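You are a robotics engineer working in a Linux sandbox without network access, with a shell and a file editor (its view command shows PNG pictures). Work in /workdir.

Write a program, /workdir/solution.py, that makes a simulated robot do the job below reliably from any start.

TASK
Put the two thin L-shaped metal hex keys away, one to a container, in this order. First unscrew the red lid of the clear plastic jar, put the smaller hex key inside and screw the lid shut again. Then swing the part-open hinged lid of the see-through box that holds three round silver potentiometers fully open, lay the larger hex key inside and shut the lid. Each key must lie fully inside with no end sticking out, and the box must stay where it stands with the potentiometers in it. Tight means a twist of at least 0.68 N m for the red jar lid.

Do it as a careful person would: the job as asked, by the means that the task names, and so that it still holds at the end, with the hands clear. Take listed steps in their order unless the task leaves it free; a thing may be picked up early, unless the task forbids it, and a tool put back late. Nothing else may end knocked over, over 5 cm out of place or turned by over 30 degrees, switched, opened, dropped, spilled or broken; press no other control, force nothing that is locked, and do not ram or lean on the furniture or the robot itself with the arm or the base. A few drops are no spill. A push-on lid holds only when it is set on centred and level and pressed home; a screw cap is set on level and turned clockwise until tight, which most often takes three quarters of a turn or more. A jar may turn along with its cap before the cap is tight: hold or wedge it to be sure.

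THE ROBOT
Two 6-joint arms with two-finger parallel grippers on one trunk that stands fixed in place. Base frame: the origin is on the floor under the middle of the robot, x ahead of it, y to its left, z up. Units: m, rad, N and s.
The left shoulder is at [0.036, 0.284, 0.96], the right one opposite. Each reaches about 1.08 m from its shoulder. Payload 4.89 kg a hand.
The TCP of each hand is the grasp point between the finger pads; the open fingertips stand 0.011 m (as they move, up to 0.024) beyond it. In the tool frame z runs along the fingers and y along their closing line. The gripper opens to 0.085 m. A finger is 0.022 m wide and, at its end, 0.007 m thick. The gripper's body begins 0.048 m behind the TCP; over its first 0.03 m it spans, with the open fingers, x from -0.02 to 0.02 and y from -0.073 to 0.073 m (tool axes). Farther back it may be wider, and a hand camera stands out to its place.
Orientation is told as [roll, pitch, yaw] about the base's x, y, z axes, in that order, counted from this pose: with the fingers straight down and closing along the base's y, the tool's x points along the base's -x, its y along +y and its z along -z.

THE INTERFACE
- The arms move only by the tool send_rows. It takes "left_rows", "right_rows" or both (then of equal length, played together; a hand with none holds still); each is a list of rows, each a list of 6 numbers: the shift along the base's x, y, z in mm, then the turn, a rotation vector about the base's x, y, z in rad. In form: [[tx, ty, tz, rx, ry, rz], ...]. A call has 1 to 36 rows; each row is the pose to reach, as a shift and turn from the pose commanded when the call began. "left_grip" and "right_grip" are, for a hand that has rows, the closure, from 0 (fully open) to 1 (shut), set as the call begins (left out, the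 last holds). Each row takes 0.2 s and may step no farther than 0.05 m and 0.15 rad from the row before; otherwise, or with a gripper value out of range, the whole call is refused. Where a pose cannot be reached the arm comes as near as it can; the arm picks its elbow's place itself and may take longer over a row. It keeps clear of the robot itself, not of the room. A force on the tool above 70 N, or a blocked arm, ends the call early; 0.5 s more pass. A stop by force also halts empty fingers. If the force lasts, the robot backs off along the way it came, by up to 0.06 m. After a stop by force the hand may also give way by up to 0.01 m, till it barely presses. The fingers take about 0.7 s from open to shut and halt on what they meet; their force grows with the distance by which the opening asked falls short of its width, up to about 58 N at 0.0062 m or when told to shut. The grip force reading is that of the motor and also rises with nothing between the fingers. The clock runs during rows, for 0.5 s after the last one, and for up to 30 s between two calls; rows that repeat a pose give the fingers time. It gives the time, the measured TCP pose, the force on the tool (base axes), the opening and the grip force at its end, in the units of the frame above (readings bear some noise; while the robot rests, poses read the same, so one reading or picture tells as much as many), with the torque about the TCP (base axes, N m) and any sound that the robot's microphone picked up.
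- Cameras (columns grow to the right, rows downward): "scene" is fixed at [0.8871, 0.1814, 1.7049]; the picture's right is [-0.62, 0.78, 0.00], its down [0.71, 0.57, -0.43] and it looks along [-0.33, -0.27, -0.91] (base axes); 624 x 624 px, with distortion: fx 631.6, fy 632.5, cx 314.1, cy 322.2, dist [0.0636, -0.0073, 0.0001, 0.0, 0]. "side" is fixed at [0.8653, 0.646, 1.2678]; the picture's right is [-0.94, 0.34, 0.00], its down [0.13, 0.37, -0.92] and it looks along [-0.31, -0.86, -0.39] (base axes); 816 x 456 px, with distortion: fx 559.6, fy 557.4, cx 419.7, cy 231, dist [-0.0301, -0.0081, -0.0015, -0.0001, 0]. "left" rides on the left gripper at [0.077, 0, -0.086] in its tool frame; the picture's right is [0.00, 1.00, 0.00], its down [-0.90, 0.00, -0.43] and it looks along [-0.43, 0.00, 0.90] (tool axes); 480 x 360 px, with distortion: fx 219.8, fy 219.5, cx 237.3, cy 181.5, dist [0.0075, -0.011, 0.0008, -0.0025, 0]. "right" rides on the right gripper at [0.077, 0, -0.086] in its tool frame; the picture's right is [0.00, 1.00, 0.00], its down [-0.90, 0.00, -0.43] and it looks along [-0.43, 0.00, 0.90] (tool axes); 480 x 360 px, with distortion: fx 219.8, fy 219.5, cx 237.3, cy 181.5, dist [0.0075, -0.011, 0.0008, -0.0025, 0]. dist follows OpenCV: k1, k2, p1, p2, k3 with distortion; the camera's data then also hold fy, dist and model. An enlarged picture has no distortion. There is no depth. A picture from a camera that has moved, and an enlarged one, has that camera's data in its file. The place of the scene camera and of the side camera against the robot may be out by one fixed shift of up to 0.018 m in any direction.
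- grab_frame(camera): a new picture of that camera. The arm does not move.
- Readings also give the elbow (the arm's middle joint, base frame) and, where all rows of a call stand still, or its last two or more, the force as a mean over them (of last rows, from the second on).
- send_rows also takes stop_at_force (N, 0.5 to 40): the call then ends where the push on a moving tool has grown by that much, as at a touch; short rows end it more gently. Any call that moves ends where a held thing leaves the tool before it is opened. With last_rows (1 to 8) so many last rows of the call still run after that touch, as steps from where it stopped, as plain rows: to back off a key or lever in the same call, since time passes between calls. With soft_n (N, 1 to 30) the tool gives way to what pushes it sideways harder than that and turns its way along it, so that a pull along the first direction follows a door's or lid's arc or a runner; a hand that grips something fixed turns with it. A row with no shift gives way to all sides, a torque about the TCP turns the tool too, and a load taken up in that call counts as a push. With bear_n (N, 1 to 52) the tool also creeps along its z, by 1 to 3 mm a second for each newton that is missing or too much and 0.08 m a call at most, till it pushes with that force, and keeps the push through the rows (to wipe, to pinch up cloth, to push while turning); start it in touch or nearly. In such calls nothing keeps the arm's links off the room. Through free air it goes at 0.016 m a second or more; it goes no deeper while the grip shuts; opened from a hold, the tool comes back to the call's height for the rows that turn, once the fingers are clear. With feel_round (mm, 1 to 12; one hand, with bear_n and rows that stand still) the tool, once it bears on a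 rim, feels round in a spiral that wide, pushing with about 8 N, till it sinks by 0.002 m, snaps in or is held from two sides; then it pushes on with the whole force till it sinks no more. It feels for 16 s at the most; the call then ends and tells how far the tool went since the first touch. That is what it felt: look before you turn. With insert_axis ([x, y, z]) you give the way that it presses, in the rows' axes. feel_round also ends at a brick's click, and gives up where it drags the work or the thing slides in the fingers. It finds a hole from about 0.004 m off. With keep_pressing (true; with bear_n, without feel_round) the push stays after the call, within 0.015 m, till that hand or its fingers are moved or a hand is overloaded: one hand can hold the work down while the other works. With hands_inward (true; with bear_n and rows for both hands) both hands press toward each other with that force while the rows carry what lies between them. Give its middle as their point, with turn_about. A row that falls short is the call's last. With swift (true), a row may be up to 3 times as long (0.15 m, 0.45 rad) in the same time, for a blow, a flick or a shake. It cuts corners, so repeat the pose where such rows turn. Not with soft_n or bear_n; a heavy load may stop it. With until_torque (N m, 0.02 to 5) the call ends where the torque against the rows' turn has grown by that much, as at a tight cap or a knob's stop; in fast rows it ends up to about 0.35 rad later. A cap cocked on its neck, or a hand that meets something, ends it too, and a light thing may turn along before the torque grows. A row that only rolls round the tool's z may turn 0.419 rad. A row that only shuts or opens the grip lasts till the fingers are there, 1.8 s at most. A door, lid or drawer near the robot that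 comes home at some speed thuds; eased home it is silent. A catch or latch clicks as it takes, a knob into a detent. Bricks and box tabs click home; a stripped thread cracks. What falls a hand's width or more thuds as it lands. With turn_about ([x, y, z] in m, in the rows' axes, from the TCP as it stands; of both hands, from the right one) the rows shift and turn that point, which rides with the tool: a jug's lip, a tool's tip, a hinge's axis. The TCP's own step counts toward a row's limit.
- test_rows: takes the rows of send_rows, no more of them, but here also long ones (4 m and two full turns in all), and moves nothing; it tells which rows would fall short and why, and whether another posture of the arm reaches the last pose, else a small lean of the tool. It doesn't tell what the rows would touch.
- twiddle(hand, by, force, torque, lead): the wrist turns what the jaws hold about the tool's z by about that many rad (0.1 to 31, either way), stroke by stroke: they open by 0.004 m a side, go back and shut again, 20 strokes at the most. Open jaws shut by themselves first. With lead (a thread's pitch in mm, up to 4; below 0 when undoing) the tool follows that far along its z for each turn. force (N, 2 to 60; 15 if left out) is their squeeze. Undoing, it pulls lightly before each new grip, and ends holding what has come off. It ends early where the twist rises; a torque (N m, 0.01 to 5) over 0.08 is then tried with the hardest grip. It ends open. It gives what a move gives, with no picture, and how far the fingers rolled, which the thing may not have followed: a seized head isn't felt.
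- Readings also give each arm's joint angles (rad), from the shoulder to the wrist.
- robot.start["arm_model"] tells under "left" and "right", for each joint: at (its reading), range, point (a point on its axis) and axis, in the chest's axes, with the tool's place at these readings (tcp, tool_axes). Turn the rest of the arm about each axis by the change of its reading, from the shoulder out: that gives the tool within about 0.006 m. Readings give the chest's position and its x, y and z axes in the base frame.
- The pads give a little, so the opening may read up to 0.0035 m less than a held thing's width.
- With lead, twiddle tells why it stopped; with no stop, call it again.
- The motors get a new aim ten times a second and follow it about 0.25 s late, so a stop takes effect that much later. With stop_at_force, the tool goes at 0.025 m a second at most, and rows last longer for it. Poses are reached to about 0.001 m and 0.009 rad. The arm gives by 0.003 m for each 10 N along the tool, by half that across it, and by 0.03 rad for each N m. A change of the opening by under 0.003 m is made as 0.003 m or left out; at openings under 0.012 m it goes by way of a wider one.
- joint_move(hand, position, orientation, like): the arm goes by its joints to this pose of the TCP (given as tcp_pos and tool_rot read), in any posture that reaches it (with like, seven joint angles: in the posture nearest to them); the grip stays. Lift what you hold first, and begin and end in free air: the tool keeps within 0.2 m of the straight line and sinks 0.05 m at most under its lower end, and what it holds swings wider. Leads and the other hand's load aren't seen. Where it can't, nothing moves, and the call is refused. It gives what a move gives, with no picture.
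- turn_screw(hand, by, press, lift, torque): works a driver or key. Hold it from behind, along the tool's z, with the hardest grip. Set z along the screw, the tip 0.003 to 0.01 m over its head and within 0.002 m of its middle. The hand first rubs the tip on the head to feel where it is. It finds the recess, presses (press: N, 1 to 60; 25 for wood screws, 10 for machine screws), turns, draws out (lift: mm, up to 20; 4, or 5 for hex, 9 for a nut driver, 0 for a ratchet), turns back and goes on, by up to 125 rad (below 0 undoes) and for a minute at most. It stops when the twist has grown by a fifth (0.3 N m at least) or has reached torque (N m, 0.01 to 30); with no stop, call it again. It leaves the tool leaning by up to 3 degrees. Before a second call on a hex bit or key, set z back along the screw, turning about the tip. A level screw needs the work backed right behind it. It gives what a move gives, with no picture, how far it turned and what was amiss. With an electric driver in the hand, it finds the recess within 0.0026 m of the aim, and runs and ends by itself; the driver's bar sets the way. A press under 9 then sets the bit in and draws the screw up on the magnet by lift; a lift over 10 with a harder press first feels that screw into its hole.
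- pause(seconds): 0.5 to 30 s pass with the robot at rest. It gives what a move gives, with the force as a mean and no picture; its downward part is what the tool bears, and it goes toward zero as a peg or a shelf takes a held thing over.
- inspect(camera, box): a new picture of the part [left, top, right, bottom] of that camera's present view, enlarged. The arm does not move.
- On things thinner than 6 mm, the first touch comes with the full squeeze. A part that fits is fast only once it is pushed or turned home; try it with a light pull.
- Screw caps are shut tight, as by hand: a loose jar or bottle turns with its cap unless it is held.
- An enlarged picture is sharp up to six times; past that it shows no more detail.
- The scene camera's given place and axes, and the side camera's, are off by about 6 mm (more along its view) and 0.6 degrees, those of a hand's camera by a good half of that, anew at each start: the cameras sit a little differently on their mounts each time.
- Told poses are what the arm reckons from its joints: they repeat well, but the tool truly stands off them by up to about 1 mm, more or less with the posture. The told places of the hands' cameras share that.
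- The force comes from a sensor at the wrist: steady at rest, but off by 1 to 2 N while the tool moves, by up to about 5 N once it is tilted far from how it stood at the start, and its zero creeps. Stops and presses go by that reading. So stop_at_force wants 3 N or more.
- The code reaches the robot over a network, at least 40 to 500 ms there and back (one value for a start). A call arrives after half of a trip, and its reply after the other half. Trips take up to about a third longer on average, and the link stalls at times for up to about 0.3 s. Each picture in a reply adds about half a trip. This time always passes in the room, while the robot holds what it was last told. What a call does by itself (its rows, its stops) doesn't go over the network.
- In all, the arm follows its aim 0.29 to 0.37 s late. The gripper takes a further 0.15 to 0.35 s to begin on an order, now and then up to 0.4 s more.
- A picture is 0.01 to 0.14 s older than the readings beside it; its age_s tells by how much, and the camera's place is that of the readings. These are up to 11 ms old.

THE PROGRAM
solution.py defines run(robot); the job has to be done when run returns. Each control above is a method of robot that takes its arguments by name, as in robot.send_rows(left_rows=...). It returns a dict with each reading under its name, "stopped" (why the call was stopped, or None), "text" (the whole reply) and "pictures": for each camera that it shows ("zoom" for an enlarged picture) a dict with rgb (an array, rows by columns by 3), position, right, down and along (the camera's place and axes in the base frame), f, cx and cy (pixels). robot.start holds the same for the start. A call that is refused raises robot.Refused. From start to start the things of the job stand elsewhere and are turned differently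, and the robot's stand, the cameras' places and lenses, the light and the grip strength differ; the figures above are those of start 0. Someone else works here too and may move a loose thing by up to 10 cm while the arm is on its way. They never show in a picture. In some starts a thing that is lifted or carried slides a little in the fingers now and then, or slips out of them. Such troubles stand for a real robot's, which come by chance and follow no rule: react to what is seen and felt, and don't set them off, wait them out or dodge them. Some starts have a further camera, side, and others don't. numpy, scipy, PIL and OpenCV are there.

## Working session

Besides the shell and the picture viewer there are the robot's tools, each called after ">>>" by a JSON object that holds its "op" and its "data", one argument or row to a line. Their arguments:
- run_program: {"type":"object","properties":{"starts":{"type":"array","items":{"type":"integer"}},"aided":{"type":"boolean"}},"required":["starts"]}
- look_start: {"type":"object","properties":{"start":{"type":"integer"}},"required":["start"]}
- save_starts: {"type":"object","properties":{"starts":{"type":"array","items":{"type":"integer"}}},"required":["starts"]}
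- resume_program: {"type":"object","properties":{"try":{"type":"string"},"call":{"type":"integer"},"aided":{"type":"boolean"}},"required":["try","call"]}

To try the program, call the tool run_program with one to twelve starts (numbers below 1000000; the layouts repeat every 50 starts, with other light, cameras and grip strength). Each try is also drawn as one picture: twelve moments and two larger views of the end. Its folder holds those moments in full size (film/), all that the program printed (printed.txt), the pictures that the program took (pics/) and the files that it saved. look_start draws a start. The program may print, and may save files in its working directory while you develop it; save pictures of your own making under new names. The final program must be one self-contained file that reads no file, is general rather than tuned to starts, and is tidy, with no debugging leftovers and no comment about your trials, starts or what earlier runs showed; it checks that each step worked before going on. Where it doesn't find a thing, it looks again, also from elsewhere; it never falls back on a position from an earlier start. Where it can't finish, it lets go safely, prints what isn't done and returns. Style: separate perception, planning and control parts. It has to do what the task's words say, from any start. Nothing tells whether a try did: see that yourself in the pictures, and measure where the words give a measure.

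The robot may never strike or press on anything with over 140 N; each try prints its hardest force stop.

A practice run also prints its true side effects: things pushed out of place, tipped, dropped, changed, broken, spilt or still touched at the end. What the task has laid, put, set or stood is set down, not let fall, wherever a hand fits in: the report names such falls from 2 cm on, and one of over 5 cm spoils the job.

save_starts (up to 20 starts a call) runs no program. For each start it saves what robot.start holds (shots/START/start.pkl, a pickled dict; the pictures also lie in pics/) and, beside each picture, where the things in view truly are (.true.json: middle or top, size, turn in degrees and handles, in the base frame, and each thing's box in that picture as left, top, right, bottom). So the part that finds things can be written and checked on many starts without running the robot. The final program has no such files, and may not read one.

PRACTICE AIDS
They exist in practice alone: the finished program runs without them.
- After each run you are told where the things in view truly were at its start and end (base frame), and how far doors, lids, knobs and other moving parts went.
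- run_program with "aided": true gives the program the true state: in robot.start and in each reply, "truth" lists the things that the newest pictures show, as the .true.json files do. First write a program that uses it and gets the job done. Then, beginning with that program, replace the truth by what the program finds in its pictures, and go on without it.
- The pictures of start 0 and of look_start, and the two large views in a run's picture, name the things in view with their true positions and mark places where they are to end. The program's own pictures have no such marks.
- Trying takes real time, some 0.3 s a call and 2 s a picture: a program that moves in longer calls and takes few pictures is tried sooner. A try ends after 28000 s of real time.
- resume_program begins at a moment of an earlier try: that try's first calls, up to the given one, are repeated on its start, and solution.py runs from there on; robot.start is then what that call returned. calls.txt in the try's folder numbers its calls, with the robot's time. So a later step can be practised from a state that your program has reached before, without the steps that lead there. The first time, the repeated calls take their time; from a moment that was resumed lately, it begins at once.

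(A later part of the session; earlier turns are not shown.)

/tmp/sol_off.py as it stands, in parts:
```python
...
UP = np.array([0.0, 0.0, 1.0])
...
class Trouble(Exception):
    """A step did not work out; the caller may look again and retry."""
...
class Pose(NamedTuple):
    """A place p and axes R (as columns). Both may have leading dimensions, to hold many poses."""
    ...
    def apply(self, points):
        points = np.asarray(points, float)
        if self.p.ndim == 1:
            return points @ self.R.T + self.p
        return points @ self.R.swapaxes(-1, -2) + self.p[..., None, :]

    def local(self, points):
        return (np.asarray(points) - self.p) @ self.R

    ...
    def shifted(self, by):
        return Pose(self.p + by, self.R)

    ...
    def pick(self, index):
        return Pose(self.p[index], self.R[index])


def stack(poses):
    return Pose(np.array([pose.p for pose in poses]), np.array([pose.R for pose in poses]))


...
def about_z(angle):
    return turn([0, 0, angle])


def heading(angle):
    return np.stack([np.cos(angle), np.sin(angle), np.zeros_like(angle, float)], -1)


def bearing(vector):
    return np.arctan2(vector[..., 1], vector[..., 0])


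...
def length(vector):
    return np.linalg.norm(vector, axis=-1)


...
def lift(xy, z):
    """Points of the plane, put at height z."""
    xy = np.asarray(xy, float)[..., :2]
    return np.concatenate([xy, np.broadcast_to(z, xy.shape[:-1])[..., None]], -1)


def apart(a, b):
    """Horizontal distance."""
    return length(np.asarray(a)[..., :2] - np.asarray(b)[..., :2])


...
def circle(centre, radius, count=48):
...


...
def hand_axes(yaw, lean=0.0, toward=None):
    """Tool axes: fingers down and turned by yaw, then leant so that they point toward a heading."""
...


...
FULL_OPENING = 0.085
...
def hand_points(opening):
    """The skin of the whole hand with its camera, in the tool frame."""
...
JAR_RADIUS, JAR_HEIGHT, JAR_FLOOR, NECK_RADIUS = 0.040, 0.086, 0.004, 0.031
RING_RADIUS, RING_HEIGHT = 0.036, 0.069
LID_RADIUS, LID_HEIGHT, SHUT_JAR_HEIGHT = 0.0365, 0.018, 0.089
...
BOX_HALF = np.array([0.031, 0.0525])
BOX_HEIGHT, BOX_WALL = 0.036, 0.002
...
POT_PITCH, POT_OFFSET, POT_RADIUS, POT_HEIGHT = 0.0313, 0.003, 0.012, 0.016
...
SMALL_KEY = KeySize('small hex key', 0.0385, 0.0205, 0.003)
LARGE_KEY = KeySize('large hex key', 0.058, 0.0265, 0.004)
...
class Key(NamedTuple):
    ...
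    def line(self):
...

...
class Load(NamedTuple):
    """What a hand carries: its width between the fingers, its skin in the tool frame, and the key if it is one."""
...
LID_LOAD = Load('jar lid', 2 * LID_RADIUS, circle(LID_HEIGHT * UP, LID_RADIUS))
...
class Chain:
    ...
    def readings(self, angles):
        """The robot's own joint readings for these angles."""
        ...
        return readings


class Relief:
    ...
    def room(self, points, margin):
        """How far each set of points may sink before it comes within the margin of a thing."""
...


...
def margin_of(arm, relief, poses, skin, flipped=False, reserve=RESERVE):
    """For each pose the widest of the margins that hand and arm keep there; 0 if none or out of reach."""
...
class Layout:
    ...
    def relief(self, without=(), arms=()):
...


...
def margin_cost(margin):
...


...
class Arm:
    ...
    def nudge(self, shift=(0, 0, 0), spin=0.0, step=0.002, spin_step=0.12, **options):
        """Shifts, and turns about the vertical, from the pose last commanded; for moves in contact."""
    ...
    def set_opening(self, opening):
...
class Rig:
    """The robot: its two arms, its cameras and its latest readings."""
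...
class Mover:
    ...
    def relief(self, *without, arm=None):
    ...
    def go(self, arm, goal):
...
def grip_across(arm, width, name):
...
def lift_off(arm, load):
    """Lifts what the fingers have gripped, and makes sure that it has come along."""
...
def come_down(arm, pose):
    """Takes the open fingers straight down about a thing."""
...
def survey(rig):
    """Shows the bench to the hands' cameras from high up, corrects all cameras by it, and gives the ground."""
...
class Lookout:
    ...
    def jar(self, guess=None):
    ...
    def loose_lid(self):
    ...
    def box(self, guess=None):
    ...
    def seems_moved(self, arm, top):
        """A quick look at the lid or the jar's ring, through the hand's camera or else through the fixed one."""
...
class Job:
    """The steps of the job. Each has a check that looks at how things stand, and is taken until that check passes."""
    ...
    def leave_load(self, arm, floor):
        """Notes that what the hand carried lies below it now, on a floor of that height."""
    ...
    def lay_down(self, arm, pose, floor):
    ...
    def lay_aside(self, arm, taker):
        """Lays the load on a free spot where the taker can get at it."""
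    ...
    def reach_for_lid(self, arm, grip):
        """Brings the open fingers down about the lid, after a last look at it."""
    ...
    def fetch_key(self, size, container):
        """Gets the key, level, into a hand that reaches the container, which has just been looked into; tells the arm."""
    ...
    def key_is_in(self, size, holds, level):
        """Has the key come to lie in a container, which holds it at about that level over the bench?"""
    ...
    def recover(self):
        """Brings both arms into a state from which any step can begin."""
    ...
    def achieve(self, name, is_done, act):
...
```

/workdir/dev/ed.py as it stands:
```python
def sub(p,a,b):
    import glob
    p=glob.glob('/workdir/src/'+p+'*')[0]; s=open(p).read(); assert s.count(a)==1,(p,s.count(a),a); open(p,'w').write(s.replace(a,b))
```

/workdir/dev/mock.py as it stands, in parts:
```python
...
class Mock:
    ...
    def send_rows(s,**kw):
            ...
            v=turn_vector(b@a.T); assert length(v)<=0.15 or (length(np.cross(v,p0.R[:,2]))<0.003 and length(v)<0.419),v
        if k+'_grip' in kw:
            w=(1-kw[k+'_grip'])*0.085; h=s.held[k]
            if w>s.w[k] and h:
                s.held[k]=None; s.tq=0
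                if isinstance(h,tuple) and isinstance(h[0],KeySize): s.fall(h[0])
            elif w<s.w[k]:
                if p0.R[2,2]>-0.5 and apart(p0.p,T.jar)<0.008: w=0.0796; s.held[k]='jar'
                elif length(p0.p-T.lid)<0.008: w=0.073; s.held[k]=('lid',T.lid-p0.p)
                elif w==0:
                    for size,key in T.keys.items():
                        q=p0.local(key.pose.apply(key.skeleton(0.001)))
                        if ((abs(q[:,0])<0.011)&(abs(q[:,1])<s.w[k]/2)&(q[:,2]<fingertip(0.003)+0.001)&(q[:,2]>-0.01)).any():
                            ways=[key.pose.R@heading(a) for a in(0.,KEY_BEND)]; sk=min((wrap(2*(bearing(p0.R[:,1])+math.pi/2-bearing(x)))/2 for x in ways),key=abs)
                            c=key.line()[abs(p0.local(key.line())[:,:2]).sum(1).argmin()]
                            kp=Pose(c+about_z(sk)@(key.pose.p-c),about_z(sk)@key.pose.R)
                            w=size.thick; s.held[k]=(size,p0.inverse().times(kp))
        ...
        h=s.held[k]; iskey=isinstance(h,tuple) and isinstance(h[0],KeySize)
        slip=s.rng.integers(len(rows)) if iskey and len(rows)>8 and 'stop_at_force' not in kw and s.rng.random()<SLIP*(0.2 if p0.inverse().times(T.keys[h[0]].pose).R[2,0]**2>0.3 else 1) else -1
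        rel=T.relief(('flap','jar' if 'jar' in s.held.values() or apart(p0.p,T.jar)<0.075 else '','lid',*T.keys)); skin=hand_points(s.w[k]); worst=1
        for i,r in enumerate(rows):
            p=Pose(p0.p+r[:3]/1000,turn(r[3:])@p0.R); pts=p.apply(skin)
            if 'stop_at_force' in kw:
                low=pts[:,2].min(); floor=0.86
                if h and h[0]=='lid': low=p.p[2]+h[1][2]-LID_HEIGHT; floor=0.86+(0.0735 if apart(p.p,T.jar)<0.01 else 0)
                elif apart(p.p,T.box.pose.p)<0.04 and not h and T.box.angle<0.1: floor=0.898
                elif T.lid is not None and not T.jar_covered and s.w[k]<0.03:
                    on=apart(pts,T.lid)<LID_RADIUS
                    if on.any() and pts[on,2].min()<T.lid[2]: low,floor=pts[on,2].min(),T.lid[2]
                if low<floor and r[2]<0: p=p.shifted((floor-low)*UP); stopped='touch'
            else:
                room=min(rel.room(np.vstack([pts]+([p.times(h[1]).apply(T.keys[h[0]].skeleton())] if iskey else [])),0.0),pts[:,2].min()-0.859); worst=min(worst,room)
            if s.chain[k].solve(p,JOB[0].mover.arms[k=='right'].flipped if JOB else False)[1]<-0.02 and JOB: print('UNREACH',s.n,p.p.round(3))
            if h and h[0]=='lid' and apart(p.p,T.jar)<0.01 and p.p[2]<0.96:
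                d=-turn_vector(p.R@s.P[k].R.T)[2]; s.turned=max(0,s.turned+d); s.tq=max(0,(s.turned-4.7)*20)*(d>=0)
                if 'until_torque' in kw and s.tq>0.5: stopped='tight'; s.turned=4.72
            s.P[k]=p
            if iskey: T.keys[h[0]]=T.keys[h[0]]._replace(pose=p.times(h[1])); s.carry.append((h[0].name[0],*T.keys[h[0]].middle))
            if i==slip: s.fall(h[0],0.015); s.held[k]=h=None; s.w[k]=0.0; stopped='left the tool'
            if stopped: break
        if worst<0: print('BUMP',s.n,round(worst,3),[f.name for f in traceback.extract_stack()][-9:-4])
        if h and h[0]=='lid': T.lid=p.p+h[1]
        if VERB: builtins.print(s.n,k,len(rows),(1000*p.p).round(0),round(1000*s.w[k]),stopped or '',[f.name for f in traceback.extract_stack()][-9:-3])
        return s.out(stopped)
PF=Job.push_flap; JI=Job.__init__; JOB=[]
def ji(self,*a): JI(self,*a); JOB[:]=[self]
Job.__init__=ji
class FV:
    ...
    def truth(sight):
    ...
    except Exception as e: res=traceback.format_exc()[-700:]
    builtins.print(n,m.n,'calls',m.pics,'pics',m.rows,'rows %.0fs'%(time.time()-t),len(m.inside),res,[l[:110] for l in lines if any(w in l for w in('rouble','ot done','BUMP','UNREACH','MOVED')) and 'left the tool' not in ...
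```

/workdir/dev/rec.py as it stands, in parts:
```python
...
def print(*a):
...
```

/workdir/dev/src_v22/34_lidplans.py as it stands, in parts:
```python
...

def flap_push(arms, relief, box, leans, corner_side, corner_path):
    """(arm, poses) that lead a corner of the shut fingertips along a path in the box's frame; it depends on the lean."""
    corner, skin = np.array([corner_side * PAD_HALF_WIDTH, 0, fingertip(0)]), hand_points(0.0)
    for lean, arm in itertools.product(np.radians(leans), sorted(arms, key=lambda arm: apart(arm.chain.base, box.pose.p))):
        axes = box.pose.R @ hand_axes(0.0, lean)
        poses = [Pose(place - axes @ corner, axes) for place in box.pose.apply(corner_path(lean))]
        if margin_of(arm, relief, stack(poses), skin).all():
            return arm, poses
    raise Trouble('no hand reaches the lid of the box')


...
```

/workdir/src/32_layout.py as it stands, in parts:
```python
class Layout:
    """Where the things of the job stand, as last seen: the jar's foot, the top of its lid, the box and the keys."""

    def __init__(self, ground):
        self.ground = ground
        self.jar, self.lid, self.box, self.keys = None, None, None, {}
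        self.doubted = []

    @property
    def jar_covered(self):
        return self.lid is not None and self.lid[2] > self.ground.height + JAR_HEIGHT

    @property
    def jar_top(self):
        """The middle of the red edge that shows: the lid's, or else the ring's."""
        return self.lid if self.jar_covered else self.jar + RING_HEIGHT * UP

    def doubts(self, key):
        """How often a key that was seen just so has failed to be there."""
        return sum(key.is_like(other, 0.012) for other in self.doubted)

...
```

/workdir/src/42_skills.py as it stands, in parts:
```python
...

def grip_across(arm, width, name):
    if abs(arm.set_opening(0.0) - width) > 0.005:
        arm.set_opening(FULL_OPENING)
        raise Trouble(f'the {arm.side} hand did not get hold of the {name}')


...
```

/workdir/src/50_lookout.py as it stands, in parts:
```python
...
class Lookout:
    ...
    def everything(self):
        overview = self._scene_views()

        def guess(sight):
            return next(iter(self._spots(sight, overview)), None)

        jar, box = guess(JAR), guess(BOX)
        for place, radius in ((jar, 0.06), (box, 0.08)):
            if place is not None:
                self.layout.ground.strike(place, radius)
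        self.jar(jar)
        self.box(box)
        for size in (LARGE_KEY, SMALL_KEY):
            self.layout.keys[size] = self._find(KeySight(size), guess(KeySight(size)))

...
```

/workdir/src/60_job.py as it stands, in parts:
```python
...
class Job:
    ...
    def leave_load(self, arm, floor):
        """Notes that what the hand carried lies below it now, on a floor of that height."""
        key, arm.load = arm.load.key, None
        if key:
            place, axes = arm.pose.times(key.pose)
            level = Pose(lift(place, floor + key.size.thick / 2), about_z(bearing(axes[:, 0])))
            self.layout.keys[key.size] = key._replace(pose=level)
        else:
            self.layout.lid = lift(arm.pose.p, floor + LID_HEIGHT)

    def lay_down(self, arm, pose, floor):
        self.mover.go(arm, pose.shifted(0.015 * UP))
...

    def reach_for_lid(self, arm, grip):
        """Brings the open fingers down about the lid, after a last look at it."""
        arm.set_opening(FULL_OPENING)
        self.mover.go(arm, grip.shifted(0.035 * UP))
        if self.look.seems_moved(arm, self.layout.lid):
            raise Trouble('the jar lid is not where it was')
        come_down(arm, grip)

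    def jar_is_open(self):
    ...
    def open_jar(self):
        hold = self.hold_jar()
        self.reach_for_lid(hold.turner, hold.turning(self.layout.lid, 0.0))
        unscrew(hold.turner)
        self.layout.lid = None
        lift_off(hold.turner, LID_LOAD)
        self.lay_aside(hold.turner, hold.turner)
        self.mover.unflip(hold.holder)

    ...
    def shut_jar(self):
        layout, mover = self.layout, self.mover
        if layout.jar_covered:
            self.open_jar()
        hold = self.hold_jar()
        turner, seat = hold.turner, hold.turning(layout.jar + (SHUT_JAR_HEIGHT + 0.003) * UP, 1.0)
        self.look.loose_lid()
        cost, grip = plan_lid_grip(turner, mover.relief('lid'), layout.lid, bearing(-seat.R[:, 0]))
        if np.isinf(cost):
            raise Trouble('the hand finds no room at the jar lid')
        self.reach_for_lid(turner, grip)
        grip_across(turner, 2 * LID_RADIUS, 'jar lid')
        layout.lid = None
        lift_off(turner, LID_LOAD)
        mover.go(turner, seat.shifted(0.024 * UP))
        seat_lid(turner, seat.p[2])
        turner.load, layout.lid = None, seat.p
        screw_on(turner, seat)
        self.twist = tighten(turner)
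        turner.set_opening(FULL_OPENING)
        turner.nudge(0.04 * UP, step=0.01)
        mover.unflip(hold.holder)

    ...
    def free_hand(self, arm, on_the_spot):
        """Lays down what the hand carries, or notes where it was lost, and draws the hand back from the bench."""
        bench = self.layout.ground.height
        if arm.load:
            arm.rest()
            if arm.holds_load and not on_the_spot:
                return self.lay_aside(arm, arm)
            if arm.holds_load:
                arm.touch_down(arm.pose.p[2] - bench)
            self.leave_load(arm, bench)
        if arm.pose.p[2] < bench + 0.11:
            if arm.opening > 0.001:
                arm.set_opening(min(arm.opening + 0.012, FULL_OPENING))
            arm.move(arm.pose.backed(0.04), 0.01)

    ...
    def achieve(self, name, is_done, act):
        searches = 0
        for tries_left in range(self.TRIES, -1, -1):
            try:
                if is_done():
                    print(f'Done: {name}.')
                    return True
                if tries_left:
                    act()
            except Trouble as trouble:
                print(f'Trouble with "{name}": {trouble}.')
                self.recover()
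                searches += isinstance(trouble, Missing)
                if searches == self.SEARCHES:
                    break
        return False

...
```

```bash
cd /workdir && ls runs/020_start7 runs/018_start2; cat runs/020_start7/printed.txt | tail -5; cat runs/020_start7/out.txt | cut -c1-150 | tail -20; python dev/tr.py 020_start7 122 131 | cut -c1-200;  python dev/tr.py 020_start7 85 90 | cut -c1-200; python dev/tr.py 018_start2 86 91 | cut -c1-200
```

```text
runs/018_start2:
calls.txt
film
film.png
log.pkl
out.txt
pics
printed.txt
solution.py

runs/020_start7:
calls.txt
film
film.png
log.pkl
out.txt
pics
printed.txt
solution.py
#227 trouble the right hand did not get to [ 0.726 -0.132  0.906]: None
#228 again the right hand did not get to [ 0.702 -0.298  0.909]: None
#240 hover look 1.8
#249 tip carry kept
#259 deep kept 0.29 [[23, -6, 11, 179, 3.2], [23, -7, 15, 176, 3.2], [23, -6, 15, 176, 3.2], [22, -6, 14, 179, 3.2]]
#266 deep kept 0.29 [[23, -6, 11, 180, 3.2]]
#266 trouble the right hand did not get to [ 0.726 -0.132  0.906]: None
#267 again the right hand did not get to [ 0.705 -0.287  0.909]: None
#279 hover look 1.8
#288 tip carry kept
#298 deep kept 0.29 [[21, -6, 11, 180, 3.2]]
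#305 deep kept 0.29 [[22, -6, 11, 180, 3.2]]
#305 trouble the right hand did not get to [ 0.726 -0.132  0.906]: None
#306 again the right hand did not get to [ 0.696 -0.283  0.909]: None
#318 hover look 1.6
#327 tip carry kept
#337 deep kept 0.28 [[23, -7, 12, 180, 3.2], [23, -7, 15, 177, 3.2], [22, -6, 15, 178, 3.2]]
#347 deep kept 0.28 [[24, -6, 11, 180, 3.2], [23, -6, 17, 174, 3.6], [23, -6, 20, 171, 3.6], [23, -7, 16, 180, 3.6]]
#357 deep kept 0.28 [[23, -6, 12, 179, 3.2]]
#367 deep kept 0.28 [[24, -7, 11, 180, 3.2]]
122 set_opening r1 [752.9,-348.5,901.8] y135 w12.0
123  r4 [753.0,-348.5,906.5] y135 w12.0
124  r5 [740.1,-336.0,906.7] y135 w12.0
125  r5 [739.4,-335.5,891.1] y135 w12.0
126 set_opening r1 [739.4,-335.5,891.1] y135 w3.2 s(751,-355,880,-12.0,2)
127  r4 [739.2,-335.5,905.9] y135 w3.2 s(751,-355,895,-12.0,2)
128 go r18 [727.9,-131.3,926.9] y106 w3.2 F[-5,-2,40] J(782,-124,903,-140.0,1) s(729,-154,913,-41.0,4)
129 recover/free_hand/lay_key_aside/go r19 [736.8,-251.0,887.5] y46 w3.2 J(783,-124,903,-141.0,0) s(717,-261,873,-101.0,4)
130 recover/free_hand/lay_key_aside/go r5 [739.4,-250.0,908.6] y46 w3.2 s(719,-261,894,-101.0,3)
131 recover/free_hand/lay_key_aside/set_down r4 [738.7,-250.1,890.5] y46 w3.2 s(719,-261,876,-101.0,3)
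85 achieve/jar_is_open/jar/glance PIC right
86 achieve/jar_is_open/loose_lid/_face/go r10 [833.6,-368.3,1007.4] y4 w85.2
87 achieve/jar_is_open/loose_lid/glance PIC right
88 take_key/key/_face/go r9 [759.0,-276.4,971.1] y12 w85.2 J(761,-192,903,-88.0,0)
89 take_key/key/glance PIC right
90 take_key/set_opening r1 [759.0,-276.5,971.1] y12 w20.0
86 achieve/jar_is_open/loose_lid/glance PIC right
87 achieve/small_key_is_stowed/jar/_face/go r9 [850.3,-161.6,1078.9] y18 w85.3
88 achieve/small_key_is_stowed/jar/glance PIC right
89 achieve/stow_small_key/take_key/key/_face/go r9 [763.0,-215.0,971.3] y34 w85.3 J(740,-149,903,-90.0,0)
90 achieve/stow_small_key/take_key/key/glance PIC right
91 achieve/stow_small_key/take_key/set_opening r1 [763.1,-215.0,971.4] y34 w20.3
```

```bash
cd /workdir && python - <<'E'
exec(open('/workdir/dev/ed.py').read())
sub('34','''def flap_push(''','''def plan_jar_grip(arms, relief, foot, other_foot):
    """(arm, pose) of a grip from above on the jar's top, which the hand can keep as far as the other place."""
    skin, options = hand_points(FULL_OPENING), []
    for arm, yaw, lean in itertools.product(arms, np.radians(np.arange(-180, 180, 15)), np.radians(range(-36, 37, 12))):
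        poses = stack([Pose(place + (JAR_HEIGHT + rise) * UP, hand_axes(yaw, lean))
                       for place in (foot, other_foot) for rise in (0.0, 0.04)])
        options.append((margin_cost(margin_of(arm, relief, poses, skin).min()) + abs(lean), arm, poses.pick(0)))
    cost, arm, pose = min(options, key=lambda option: option[0])
    if np.isinf(cost) or relief.room(circle(other_foot, JAR_RADIUS), 0.0) < 0:
        raise Trouble('the jar cannot be put back')
    return arm, pose


def flap_push(''')
sub('60','''        key, arm.load = arm.load.key, None
        if key:
''','''        load, key, arm.load = arm.load, arm.load.key, None
        if key:
''')
sub('60','''        else:
            self.layout.lid = lift(arm.pose.p, floor + LID_HEIGHT)
''','''        elif load is LID_LOAD:
            self.layout.lid = lift(arm.pose.p, floor + LID_HEIGHT)
        else:
            self.layout.jar = lift(arm.pose.p, floor)
''')
sub('60','''    def reach_for_lid(self, arm, grip):
        """Brings the open fingers down about the lid, after a last look at it."""
        arm.set_opening(FULL_OPENING)
        self.mover.go(arm, grip.shifted(0.035 * UP))
        if self.look.seems_moved(arm, self.layout.lid):
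            raise Trouble('the jar lid is not where it was')
        come_down(arm, grip)
''','''    def reach_for(self, top, arm, grip):
        """Brings the open fingers down about the lid or the jar's neck, after a last look at it."""
        arm.set_opening(FULL_OPENING)
        self.mover.go(arm, grip.shifted(0.035 * UP))
        if self.look.seems_moved(arm, top):
            raise Trouble('the jar or its lid is not where it was')
        come_down(arm, grip)

    def put_jar_back(self):
        """Takes a jar that somebody has put in an awkward place back to where it stood at first."""
        layout = self.layout
        self.look.jar()
        foot = layout.jar
        arm, grip = plan_jar_grip(self.mover.arms, self.mover.relief('jar'), foot, layout.jar_home)
        self.reach_for(layout.jar_top, arm, grip)
        load = Load('jar', grip_across(arm, 2 * RING_RADIUS, 'jar', 0.012), grip.local(circle(foot, JAR_RADIUS)))
        layout.jar, layout.lid = None, None if layout.jar_covered else layout.lid
        lift_off(arm, load)
        self.lay_down(arm, grip.shifted(layout.jar_home - foot), layout.ground.height)
        self.look.jar()
''')
sub('60','self.reach_for_lid(hold.turner, hold','self.reach_for(self.layout.lid, hold.turner, hold')
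sub('60','self.reach_for_lid(turner, grip)','self.reach_for(layout.lid, turner, grip)')
sub('42','''def grip_across(arm, width, name):
    if abs(arm.set_opening(0.0) - width) > 0.005:
        arm.set_opening(FULL_OPENING)
        raise Trouble(f'the {arm.side} hand did not get hold of the {name}')
''','''def grip_across(arm, width, name, tolerance=0.005):
    if abs(arm.set_opening(0.0) - width) > tolerance:
        arm.set_opening(FULL_OPENING)
        raise Trouble(f'the {arm.side} hand did not get hold of the {name}')
    return arm.opening
''')
sub('32','''        self.doubted = []
''','''        self.jar_home, self.doubted = None, []
''')
sub('32','''    def doubts(self, key):''','''    @property
    def jar_is_away(self):
        return self.jar_home is not None and self.jar is not None and apart(self.jar, self.jar_home) > 0.02

    def doubts(self, key):''')
sub('50','''        self.jar(jar)
''','''        self.jar(jar)
        self.layout.jar_home = self.layout.jar
''')
sub('60','''            if arm.holds_load and not on_the_spot:''','''            if arm.holds_load and not on_the_spot and arm.load.name != 'jar':''')
sub('60','''        for tries_left in range(self.TRIES, -1, -1):
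            try:
                if is_done():
                    print(f'Done: {name}.')
                    return True
                if tries_left:
                    act()
''','''        for count in range(self.TRIES + 1):
            try:
                if is_done():
                    print(f'Done: {name}.')
                    return True
                if count in (3, 6) and self.layout.jar_is_away:
                    self.put_jar_back()
                elif count < self.TRIES:
                    act()
''')
s=open('dev/mock.py').read()
s=s.replace("""                elif length(p0.p-T.lid)<0.008:""","""                elif length(p0.p-T.jar-JAR_HEIGHT*UP)<0.002 and 'put_jar_back' in [f.name for f in traceback.extract_stack()]: w=0.068; s.held[k]=('JAR',T.jar-p0.p,T.jar_covered); print('MOVED back')
                elif length(p0.p-T.lid)<0.008:""")
s=s.replace("""                elif apart(p.p,T.box.pose.p)<0.04 and not h""","""                elif h and h[0]=='JAR': low=p.p[2]+h[1][2]
                elif apart(p.p,T.box.pose.p)<0.04 and not h""")
s=s.replace("""        if h and h[0]=='lid': T.lid=p.p+h[1]
""","""        if h and h[0]=='lid': T.lid=p.p+h[1]
        if h and h[0]=='JAR':
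            T.jar=p.p+h[1]
            if h[2]: T.lid=T.jar+SHUT_JAR_HEIGHT*UP
""")
s=s.replace("""[l[:110] for l in lines if any(w in l for w in('rouble','ot done','BUMP','UNREACH','MOVED')) and 'left the tool' not in l][:6] or ''""","""[l.replace('Trouble with ','')[:110] for l in dict.fromkeys(lines) if any(w in l for w in('rouble','BUMP','UNREACH','MOVED')) and 'left the tool' not in l][:6] or '',[l[:40] for l in lines if 'ot done' in l] or ''""")
open('dev/mock.py','w').write(s)
E
cat > dev/mk.sh <<'E'
#!/bin/bash
# runs the mock on two cores: mk.sh seeds...
export OMP_NUM_THREADS=1; a=(); b=(); i=0
for s in "$@"; do if (( i++ % 2 )); then b+=($s); else a+=($s); fi; done
timeout 570 python -u /workdir/dev/mock.py ${a[@]} > /tmp/m1.txt 2>&1 &
timeout 570 python -u /workdir/dev/mock.py ${b[@]} > /tmp/m2.txt 2>&1; wait; cat /tmp/m1.txt /tmp/m2.txt
E
chmod +x dev/mk.sh; MOVE=1 dev/mk.sh 58 60 62 63 64 65 68 70 71 73 74 84 88 96 99 | cut -c1-520
```

```text
58 203 calls 50 pics 1796 rows 14s 2  ['MOVED 66 [ 0.808 -0.127  0.86 ]', '"screw the jar shut": the hands find no room at the jar.', 'MOVED back'] 
62 229 calls 59 pics 2073 rows 14s 2  ['MOVED 64 [ 0.779 -0.234  0.86 ]', '"screw the jar shut": the hand finds no room at the jar lid.', 'MOVED back'] 
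64 263 calls 65 pics 2167 rows 17s 2  ['MOVED 60 [ 0.938 -0.186  0.86 ]', '"put the small key into the jar": the right hand does not get into the jar.', 'MOVED back'] 
68 268 calls 65 pics 2256 rows 18s 2  ['MOVED 65 [ 0.889 -0.128  0.86 ]', '"put the small key into the jar": the right hand does not get into the jar.', 'MOVED back'] 
71 189 calls 49 pics 1565 rows 11s 2  ['MOVED 96 [ 0.897 -0.199  0.86 ]', '"screw the jar shut": the left hand did not get hold of the jar.', '"screw the jar shut": the hands find no room at the jar.', 'MOVED back'] 
74 195 calls 49 pics 1719 rows 12s 2  ['MOVED 31 [ 0.872 -0.246  0.86 ]', "BUMP 33 -0.064 ['run', 'achieve', 'open_jar', 'hold_jar', 'grip_across']", '"open the jar": the left hand did not get hold of the jar.', "BUMP 34 -0.064 ['run', 'run', 'achieve', 'recover', 'unflip']", '"open the jar": the hands find no room at the jar.', 'MOVED back'] 
88 180 calls 47 pics 1540 rows 11s 2  ['MOVED 61 [ 0.829 -0.305  0.86 ]', '"screw the jar shut": the hands find no room at the jar.', 'MOVED back'] 
99 222 calls 57 pics 1934 rows 13s 2  ['MOVED 96 [ 0.739 -0.236  0.86 ]', '"screw the jar shut": the left hand did not get hold of the jar.', '"screw the jar shut": the hand finds no room at the jar lid.', 'MOVED back'] 
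60 191 calls 49 pics 1744 rows 12s 2  ['MOVED 30 [ 0.918 -0.151  0.86 ]', '"open the jar": the jar is not where it was.', '"open the jar": the hands find no room at the jar.', 'MOVED back', 'UNREACH 108 [ 0.911 -0.246  0.942]', 'UNREACH 108 [ 0.911 -0.241  0.953]'] 
63 277 calls 65 pics 2452 rows 17s 2  ['MOVED 64 [ 0.883 -0.096  0.86 ]', '"put the small key into the jar": the right hand does not get into the jar.', 'MOVED back'] 
65 273 calls 68 pics 2628 rows 18s 2  ['MOVED 29 [ 0.754 -0.082  0.86 ]', "BUMP 29 -0.042 ['achieve', 'open_jar', 'hold_jar', 'go', '_travel']", '"open the jar": the jar is not where it was.', '"put the small key into the jar": the left hand finds no room at the jar lid.', 'MOVED back'] 
70 243 calls 67 pics 2154 rows 16s 2  ['MOVED 73 [ 0.815 -0.258  0.86 ]', "BUMP 73 -0.066 ['achieve', 'stow_small_key', 'lay_down', 'go', '_travel']", '"put the small key into the jar": the jar has been moved.', '"screw the jar shut": the hand finds no room at the jar lid.', 'MOVED back'] 
73 281 calls 66 pics 2455 rows 18s 2  ['MOVED 86 [ 0.904 -0.034  0.86 ]', '"put the small key into the jar": the jar has been moved.', '"put the small key into the jar": the right hand does not get into the jar.', 'MOVED back'] 
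84 198 calls 55 pics 1742 rows 13s 2  ['MOVED 75 [ 0.818 -0.026  0.86 ]', '"put the small key into the jar": the jar has been moved.', '"screw the jar shut": the hands find no room at the jar.', 'MOVED back'] 
96 231 calls 58 pics 2006 rows 16s 2  ['MOVED 87 [ 0.887 -0.169  0.86 ]', '"put the small key into the jar": the jar has been moved.', '"screw the jar shut": the hands find no room at the jar.', 'MOVED back'] 
```

```bash
cd /workdir && cat > dev/droptest.py <<'E'
# ---- practice only: lets a key go at the wall of the box or the lid's edge and tests how it is got back ----
def _run(robot):
    rig = Rig(robot); job = Job(rig, survey(rig)); look, layout, mover = job.look, job.layout, job.mover
    rng = np.random.default_rng(int(1e6 * rig.arms['left'].pose.p[0] + 1e6*rig.readings['t']) % 1000)
    job.achieve('find the things', lambda: len(layout.keys) == 2, look.everything)
    def there_and_back():
        home = layout.jar_home
        for target in (home + (0.02, -0.06, 0), home):
            layout.jar_home = target
            try: job.put_jar_back(); print('JAR', (1000 * (layout.jar - target)).round(1))
            except Trouble as t: print('trouble', t); job.recover()
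    coin = rng.random() < 0.5
    if coin: there_and_back()
    job.achieve('open the jar', job.jar_is_open, job.open_jar)
    if not coin: there_and_back()
    for size in (SMALL_KEY, LARGE_KEY):
        drops = fails = 0
        if size is LARGE_KEY: job.achieve('open the box', job.box_is_open, job.open_box)
        while fails < 5:
            try:
                if size is LARGE_KEY:
                    if drops and job.key_is_in(size, layout.in_box, POT_HEIGHT): print('IN', robot.truth[size.name]); break
                    look.box()
                else: look.loose_lid(); look.jar()
                arm = job.fetch_key(size, layout.box.pose.p if size is LARGE_KEY else layout.jar); fails = 0
                held = arm.load.key
                if drops == 3: job.lay_aside(arm, arm); break
                for _ in range(300):
                    a = rng.uniform(0.5, 1.5) * math.pi; way = heading(a)
                    edge = way * (BOX_HALF / abs(way[:2])).min() + way * (0.002 + rng.normal() * 0.004)
                    axes = about_z(rng.uniform(0, 7)) @ arm.pose.R
                    spot = layout.box.pose.apply(edge) + (BOX_HEIGHT + 0.011) * UP if size is LARGE_KEY else layout.lid + heading(2 * a) * (LID_RADIUS + 0.003 + 0.003 * rng.normal()) + 0.01 * UP
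                    pose = Pose(spot - axes @ held.middle, axes)
                    if margin_of(arm, mover.relief(), pose, np.vstack([hand_points(0.02), held.line()])): break
                mover.go(arm, pose); arm.set_opening(0.012); job.leave_load(arm, layout.ground.height); arm.nudge(0.04 * UP, step=0.01)
                drops += 1; t = robot.truth[size.name]; print('DROP', size.name, layout.box.pose.p.round(4).tolist(), round(float(bearing(layout.box.pose.R[:,0])),3), t['centre'], t['tilt'])
            except Trouble as t:
                print('trouble', t); job.recover(); fails += 1
E
python dev/build.py rec droptest
```

```text
2489 lines
```

>>> {"op": "run_program", "data": {
  "starts": [0,12,13,19],
  "aided": true
}}

```text
start 0: the program ran to its end; ended at 974 s after 466 calls; force stops 0; side effects: none; picture: runs/025_start0/film.png
truly, at the start (base frame, m): plastic jar middle [0.82, -0.17, 0.903], turned -90.0 degrees; small hex key middle [0.792, -0.084, 0.862], turned 159.0 degrees; clear box lid middle [0.831, 0.03, 0.922], turned to 49.7 degrees (shut 0.0, open 120.0); large hex key middle [0.741, 0.186, 0.862], turned -84.0 degrees; clear parts box middle [0.82, 0.03, 0.878], turned -90.0 degrees; red jar lid middle [0.82, -0.17, 0.94], turned -90.0 degrees; tape hook middle [0.743, 0.352, 0.872], slid to -0.0 (shut 0.0, open 0.045); small tape measure middle [0.765, 0.384, 0.873], turned -90.0 degrees; vice jaw middle [0.621, 0.42, 0.812], slid to -0.0 (shut 0.0, open 0.1); potentiometer shaft middle [0.823, 0.062, 0.887], turned to -0.0 degrees (shut 0.0, open 300.0); volume potentiometer middle [0.82, 0.062, 0.873], turned -90.0 degrees; potentiometer shaft middle [0.823, 0.031, 0.887], turned to 0.0 degrees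 (shut 0.0, open 300.0); potentiometer shaft middle [0.823, 0.0, 0.887], turned to -0.0 degrees (shut 0.0, open 300.0)
truly, at the end (base frame, m): plastic jar middle [0.82, -0.169, 0.903], turned -90.0 degrees; small hex key middle [0.847, -0.278, 0.862], turned -152.0 degrees; clear box lid middle [0.864, 0.006, 0.925], turned to 120.0 degrees (shut 0.0, open 120.0); large hex key middle [0.81, 0.167, 0.862], turned -170.0 degrees; clear parts box middle [0.817, 0.006, 0.878], turned -90.0 degrees; potentiometer shaft middle [0.819, 0.032, 0.887], turned to 0.0 degrees (shut 0.0, open 300.0); volume potentiometer middle [0.816, 0.032, 0.873], turned -87.0 degrees; tester switch middle [0.939, 0.096, 0.88], turned to -12.0 degrees (shut -12.0, open 12.0); potentiometer shaft middle [0.819, 0.006, 0.887], turned to 0.0 degrees (shut 0.0, open 300.0); volume potentiometer middle [0.816, 0.006, 0.873], turned -82.0 degrees; mahogany chip middle [0.95, 0.24, 0.865], turned -75.0 degrees; potentiometer shaft middle [0.823, -0.022, 0.887], turned to 0.0 degrees (shut 0.0, open 300.0); volume potentiometer middle [0.82, -0.022, 0.873], turned -73.0 degrees; coil tester middle [0.99, 0.14, 0.881], turned -90.0 degrees; tape hook middle [0.743, 0.352, 0.872], slid to -0.0 (shut 0.0, open 0.045); cream spare pickup middle [0.995, 0.055, 0.87], turned 2.0 degrees
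truly, parts that move: clear box lid turns from 0 (shut) to 120 (open) degrees: 49.7 at the start, 49.7 to 120 on the way, 120 at the end; tape hook slides from 0 (shut) to 45 (open) mm: -0 at the start, -0 to -0 on the way, -0 at the end; vice jaw slides from 0 (shut) to 100 (open) mm: -0 at the start, -0 to -0 on the way, -0 at the end; potentiometer shaft turns from 0 (shut) to 300 (open) degrees: -0 at the start, -0 to -0 on the way, 0 at the end; potentiometer shaft turns from 0 (shut) to 300 (open) degrees: 0 at the start, 0 to 0 on the way, 0 at the end; potentiometer shaft turns from 0 (shut) to 300 (open) degrees: -0 at the start, -0 to -0 on the way, 0 at the end; long clamp head slides from -40 (shut) to 39 (open) mm: 0 at the start, 0 to 0 on the way, 0 at the end; long clamp jaw slides from -3 (shut) to 8 (open) mm: -0.5 at the start, -0.5 to -0.5 on the way, -0.5 at the end

start 12: the program ran to its end; ended at 822 s after 402 calls; force stops 0; side effects: none; picture: runs/025_start12/film.png
truly, at the start (base frame, m): plastic jar middle [0.77, -0.17, 0.903], turned -90.0 degrees; small hex key middle [0.741, -0.304, 0.862], turned 79.0 degrees; clear box lid middle [0.781, 0.03, 0.922], turned to 49.7 degrees (shut 0.0, open 120.0); large hex key middle [0.796, 0.235, 0.862], turned -27.0 degrees; clear parts box middle [0.77, 0.03, 0.878], turned -90.0 degrees; tape hook middle [0.693, 0.353, 0.872], slid to -0.0 (shut 0.0, open 0.045); small tape measure middle [0.715, 0.384, 0.873], turned -90.0 degrees; red jar lid middle [0.77, -0.17, 0.94], turned -90.0 degrees; volume potentiometer middle [0.77, 0.062, 0.873], turned -90.0 degrees; volume potentiometer middle [0.77, 0.031, 0.873], turned -82.0 degrees; vice jaw middle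 [0.571, 0.42, 0.812], slid to -0.0 (shut 0.0, open 0.1); volume potentiometer middle [0.77, -0.001, 0.873], turned -74.0 degrees
truly, at the end (base frame, m): plastic jar middle [0.77, -0.169, 0.903], turned -90.0 degrees; small hex key middle [0.656, -0.249, 0.874], turned 170.0 degrees; clear box lid middle [0.836, 0.022, 0.925], turned to 120.0 degrees (shut 0.0, open 120.0); large hex key middle [0.761, -0.021, 0.881], turned 0.0 degrees; clear parts box middle [0.789, 0.032, 0.878], turned -102.0 degrees; router switch middle [0.936, -0.08, 0.989], turned to -12.0 degrees (shut -12.0, open 12.0); router motor middle [0.975, -0.08, 0.961], slid to -0.0 (shut 0.0, open 0.022); router battery middle [0.975, -0.08, 1.05], turned -90.0 degrees; white spare pickup middle [0.945, 0.015, 0.87], turned -3.0 degrees; cream spare pickup middle [0.945, 0.055, 0.87], turned 2.0 degrees; tester switch middle [0.889, 0.096, 0.88], turned to -12.0 degrees (shut -12.0, open 12.0); router bit middle [0.975, -0.08, 0.902], turned to -0.0 degrees (shut 0.0, open 360.0); cordless plunge router middle [0.975, -0.08, 0.92], turned -90.0 degrees; coil tester middle [0.94, 0.14, 0.881], turned -90.0 degrees; volume potentiometer middle [0.794, 0.064, 0.873], turned -107.0 degrees; volume potentiometer middle [0.782, 0.032, 0.873], turned -92.0 degrees
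truly, parts that move: clear box lid turns from 0 (shut) to 120 (open) degrees: 49.7 at the start, 49.7 to 120 on the way, 120 at the end; tape hook slides from 0 (shut) to 45 (open) mm: -0 at the start, -0 to -0 on the way, -0 at the end; vice jaw slides from 0 (shut) to 100 (open) mm: -0 at the start, -0 to -0 on the way, -0 at the end; long clamp handle turns from -540 (shut) to 1440 (open) degrees: -100 at the start, -100 to -100 on the way, -100 at the end; long clamp head slides from -40 (shut) to 39 (open) mm: 0 at the start, 0 to 0 on the way, 0 at the end; long clamp jaw slides from -3 (shut) to 8 (open) mm: -0.5 at the start, -0.5 to -0.5 on the way, -0.5 at the end; tester switch turns from -12 (shut) to 12 (open) degrees: -12 at the start, -12 to -12 on the way, -12 at the end; router switch turns from -12 (shut) to 12 (open) degrees: -12 at the start, -12 to -12 on the way, -12 at the end

start 13: the program ran to its end; ended at 1846 s after 916 calls; force stops 0; side effects: none; picture: runs/025_start13/film.png
truly, at the start (base frame, m): plastic jar middle [0.87, -0.17, 0.903], turned -90.0 degrees; small hex key middle [0.792, -0.047, 0.862], turned -81.0 degrees; clear box lid middle [0.881, 0.03, 0.922], turned to 49.7 degrees (shut 0.0, open 120.0); large hex key middle [0.775, 0.211, 0.862], turned -22.0 degrees; clear parts box middle [0.87, 0.03, 0.878], turned -90.0 degrees
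truly, at the end (base frame, m): plastic jar middle [0.871, -0.169, 0.903], turned -91.0 degrees; small hex key middle [0.873, -0.357, 0.868], turned -167.0 degrees; clear box lid middle [0.918, 0.03, 0.925], turned to 120.0 degrees (shut 0.0, open 120.0); large hex key middle [0.846, 0.011, 0.885], turned -99.0 degrees; clear parts box middle [0.87, 0.03, 0.878], turned -90.0 degrees; potentiometer shaft middle [0.873, 0.0, 0.887], turned to 0.0 degrees (shut 0.0, open 300.0); volume potentiometer middle [0.87, -0.001, 0.873], turned -74.0 degrees; potentiometer shaft middle [0.873, 0.031, 0.887], turned to 0.0 degrees (shut 0.0, open 300.0); volume potentiometer middle [0.87, 0.03, 0.873], turned -82.0 degrees; potentiometer shaft middle [0.873, 0.062, 0.887], turned to 0.0 degrees (shut 0.0, open 300.0); volume potentiometer middle [0.87, 0.062, 0.873], turned -90.0 degrees; router switch middle [1.036, -0.08, 0.989], turned to -12.0 degrees (shut -12.0, open 12.0); red jar lid middle [0.82, -0.322, 0.869], turned -67.0 degrees; tester switch middle [0.989, 0.096, 0.88], turned to -12.0 degrees (shut -12.0, open 12.0); router motor middle [1.075, -0.08, 0.961], slid to -0.0 (shut 0.0, open 0.022); router battery middle [1.075, -0.08, 1.05], turned -90.0 degrees
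truly, parts that move: clear box lid turns from 0 (shut) to 120 (open) degrees: 49.7 at the start, 49.7 to 120 on the way, 120 at the end; long clamp handle turns from -540 (shut) to 1440 (open) degrees: -100 at the start, -100 to -100 on the way, -100 at the end; long clamp head slides from -40 (shut) to 39 (open) mm: 0 at the start, 0 to 0 on the way, 0 at the end; long clamp jaw slides from -3 (shut) to 8 (open) mm: -0.5 at the start, -0.5 to -0.5 on the way, -0.5 at the end; vice jaw slides from 0 (shut) to 100 (open) mm: -0 at the start, -0 to -0 on the way, -0 at the end; potentiometer shaft turns from 0 (shut) to 300 (open) degrees: -0 at the start, -0 to -0 on the way, 0 at the end; potentiometer shaft turns from 0 (shut) to 300 (open) degrees: 0 at the start, 0 to 0 on the way, 0 at the end; potentiometer shaft turns from 0 (shut) to 300 (open) degrees: -0 at the start, -0 to -0 on the way, 0 at the end

start 19: the program ran to its end; ended at 1075 s after 557 calls; force stops 0; side effects: none; picture: runs/025_start19/film.png
truly, at the start (base frame, m): plastic jar middle [0.77, -0.17, 0.903], turned -90.0 degrees; small hex key middle [0.691, -0.053, 0.862], turned 27.0 degrees; clear box lid middle [0.781, 0.03, 0.922], turned to 49.7 degrees (shut 0.0, open 120.0); large hex key middle [0.838, 0.229, 0.862], turned 145.0 degrees; clear parts box middle [0.77, 0.03, 0.878], turned -90.0 degrees; red jar lid middle [0.77, -0.17, 0.94], turned -90.0 degrees; potentiometer shaft middle [0.773, 0.0, 0.887], turned to -0.0 degrees (shut 0.0, open 300.0); volume potentiometer middle [0.77, -0.001, 0.873], turned -74.0 degrees; potentiometer shaft middle [0.773, 0.031, 0.887], turned to 0.0 degrees (shut 0.0, open 300.0); router switch middle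 [0.936, -0.08, 0.989], turned to -12.0 degrees (shut -12.0, open 12.0); volume potentiometer middle [0.77, 0.03, 0.873], turned -82.0 degrees; potentiometer shaft middle [0.773, 0.062, 0.887], turned to -0.0 degrees (shut 0.0, open 300.0); router battery middle [0.975, -0.08, 1.05], turned -90.0 degrees; volume potentiometer middle [0.77, 0.062, 0.873], turned -90.0 degrees
truly, at the end (base frame, m): plastic jar middle [0.77, -0.17, 0.903], turned -90.0 degrees; small hex key middle [0.763, -0.321, 0.862], turned 16.0 degrees; clear box lid middle [0.817, 0.03, 0.925], turned to 119.7 degrees (shut 0.0, open 120.0); large hex key middle [0.722, 0.069, 0.869], turned -86.0 degrees; clear parts box middle [0.77, 0.03, 0.878], turned -90.0 degrees; potentiometer shaft middle [0.773, 0.031, 0.887], turned to 0.0 degrees (shut 0.0, open 300.0); potentiometer shaft middle [0.773, 0.062, 0.887], turned to 0.0 degrees (shut 0.0, open 300.0); potentiometer shaft middle [0.773, 0.0, 0.887], turned to 0.0 degrees (shut 0.0, open 300.0); volume potentiometer middle [0.77, 0.03, 0.873], turned -82.0 degrees; volume potentiometer middle [0.77, 0.062, 0.873], turned -90.0 degrees; volume potentiometer middle [0.77, -0.001, 0.873], turned -74.0 degrees; tester switch middle [0.889, 0.096, 0.88], turned to -12.0 degrees (shut -12.0, open 12.0); cream spare pickup middle [0.945, 0.055, 0.87], turned 2.0 degrees; white spare pickup middle [0.945, 0.015, 0.87], turned -3.0 degrees; coil tester middle [0.94, 0.14, 0.881], turned -90.0 degrees; router switch middle [0.936, -0.08, 0.989], turned to -12.0 degrees (shut -12.0, open 12.0)
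truly, parts that move: clear box lid turns from 0 (shut) to 120 (open) degrees: 49.7 at the start, 49.7 to 119.7 on the way, 119.7 at the end; potentiometer shaft turns from 0 (shut) to 300 (open) degrees: -0 at the start, -0 to -0 on the way, 0 at the end; potentiometer shaft turns from 0 (shut) to 300 (open) degrees: 0 at the start, 0 to 0 on the way, 0 at the end; router switch turns from -12 (shut) to 12 (open) degrees: -12 at the start, -12 to -12 on the way, -12 at the end; potentiometer shaft turns from 0 (shut) to 300 (open) degrees: -0 at the start, -0 to -0 on the way, 0 at the end; long clamp head slides from -40 (shut) to 39 (open) mm: 0 at the start, 0 to 0 on the way, 0 at the end; long clamp jaw slides from -3 (shut) to 8 (open) mm: -0.5 at the start, -0.5 to -0.5 on the way, -0.5 at the end; vice jaw slides from 0 (shut) to 100 (open) mm: -0 at the start, -0 to -0 on the way, -0 at the end
```

```bash
cd /workdir; for s in 0 12 19; do echo == $s; grep -v "askew score\|holder sees\|flap" runs/025_start$s/out.txt | sed 's/ hex key//; s/\[0.[0-9]*, -*0.[0-9]*, 0.8[0-9]*\] //' | cut -c1-110; done
```

```text
== 0
#45 Done: find the things.
#62 JAR [0.6 1.3 0. ]
#78 JAR [-0.5  0.5  0. ]
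#123 Done: open the jar.
#133 hover look 2.4 2.32
#143 DROP small -0.004 [0.804, -0.288, 0.874] 29
#153 hover look None 6.32
#164 askew small 0.061 [ 0.807 -0.289  0.876]
#164 trouble the small does not lie as it seemed to
#179 askew small 0.061 [ 0.804 -0.29   0.874]
#188 trouble the small lay too close to something and had to be pushed clear
#204 askew small 0.061 [ 0.81  -0.291  0.874]
#225 hover look 1.0 2.16
#235 DROP small -0.004 [0.76, -0.358, 0.862] 0
#249 hover look 1.7 2.91
#258 DROP small -0.004 [0.776, -0.255, 0.862] 180
#271 hover look 5.2 2.04
#282 askew small 0.061 [ 0.773 -0.256  0.862]
#302 Done: open the box.
#310 hover look 4.2 1.96
#320 DROP large -0.01 [0.777, 0.133, 0.862] 180
#336 hover look 1.5 2.38
#346 DROP large -0.007 [0.813, -0.032, 0.881] 119
#368 askew large 0.061 [ 0.816 -0.03   0.887]
#379 hover look None 3.6
#391 askew large 0.061 None
#403 DROP large -0.013 [0.814, 0.094, 0.869] 90
#419 askew large 0.061 [0.814 0.095 0.874]
#433 askew large 0.061 [0.815 0.096 0.875]
#455 hover look 2.0 2.1
== 12
#44 Done: find the things.
#90 Done: open the jar.
#106 JAR [0.3 0.8 0. ]
#122 JAR [-0.1  1.1  0. ]
#133 hover look 1.7 2.26
#143 DROP small -0.005 [0.641, -0.224, 0.862] 0
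#157 hover look 8.8 2.68
#168 askew small 0.061 [ 0.64  -0.225  0.863]
#177 DROP small -0.005 [0.656, -0.249, 0.874] 72
#193 askew small 0.061 [ 0.657 -0.248  0.885]
#200 trouble the right hand did not get hold of the small
#218 askew small 0.061 [ 0.653 -0.251  0.878]
#219 trouble no hand gets at the small
#235 askew small 0.061 [ 0.649 -0.252  0.879]
#236 trouble no hand gets at the small
#252 askew small 0.061 [ 0.649 -0.251  0.879]
#253 trouble no hand gets at the small
#269 askew small 0.061 [ 0.649 -0.251  0.88 ]
#270 trouble no hand gets at the small
#279 Done: open the box.
#288 hover look 3.0 2.04
#297 DROP large -0.005 [0.726, 0.075, 0.862] 180
#309 hover look 2.6 4.13
#320 DROP large -0.002 [0.724, 0.037, 0.862] 180
#338 askew large 0.061 [0.729 0.037 0.863]
#346 hover look 0.7 3.73
#355 DROP large -0.22 [0.761, -0.021, 0.881] 102
#366 trouble no hand gets at the large
#374 trouble no hand gets at the large
#382 trouble no hand gets at the large
#390 trouble no hand gets at the large
#402 trouble no hand gets at the large
== 19
#43 Done: find the things.
#90 Done: open the jar.
#106 JAR [0.  0.1 0. ]
#122 JAR [0.2 0.6 0. ]
#133 hover look 2.8 2.04
#140 trouble the right hand did not get to [ 0.71  -0.353  0.912]: stopped in row 24 (right hand): the held th
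#154 hover look 5.2 2.74
#166 askew small 0.061 [ 0.664 -0.184  0.863]
#173 trouble the right hand did not get hold of the small
#192 askew small 0.061 [ 0.664 -0.186  0.863]
#219 trouble the small is not to be seen
#232 hover look 3.9 2.74
#242 DROP small -0.011 [0.767, -0.301, 0.862] 180
#256 trouble the small lay too close to something and had to be pushed clear
#271 trouble the small lay too close to something and had to be pushed clear
#279 trouble no hand gets at the small
#286 trouble no hand gets at the small
#293 trouble no hand gets at the small
#302 Done: open the box.
#311 hover look 3.6 2.1
#321 DROP large -0.003 [0.721, 0.035, 0.869] 90
#338 askew large 0.061 [0.722 0.034 0.874]
#354 askew large 0.061 [0.721 0.034 0.874]
#364 trouble the large lay too close to something and had to be pushed clear
#380 askew large 0.061 [0.722 0.065 0.874]
#389 hover look 39.1 2.99
#395 trouble the large does not lie as it seemed to
#411 askew large 0.061 None
#414 changed 2
#431 askew large 0.061 None
#450 trouble the left hand met something on its way down
#466 askew large 0.061 None
#469 changed 5
#484 askew large 0.061 None
#503 trouble the left hand met something on its way down
#519 askew large 0.061 None
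#522 changed 13
#537 askew large 0.061 None
#556 trouble the left hand met something on its way down
```

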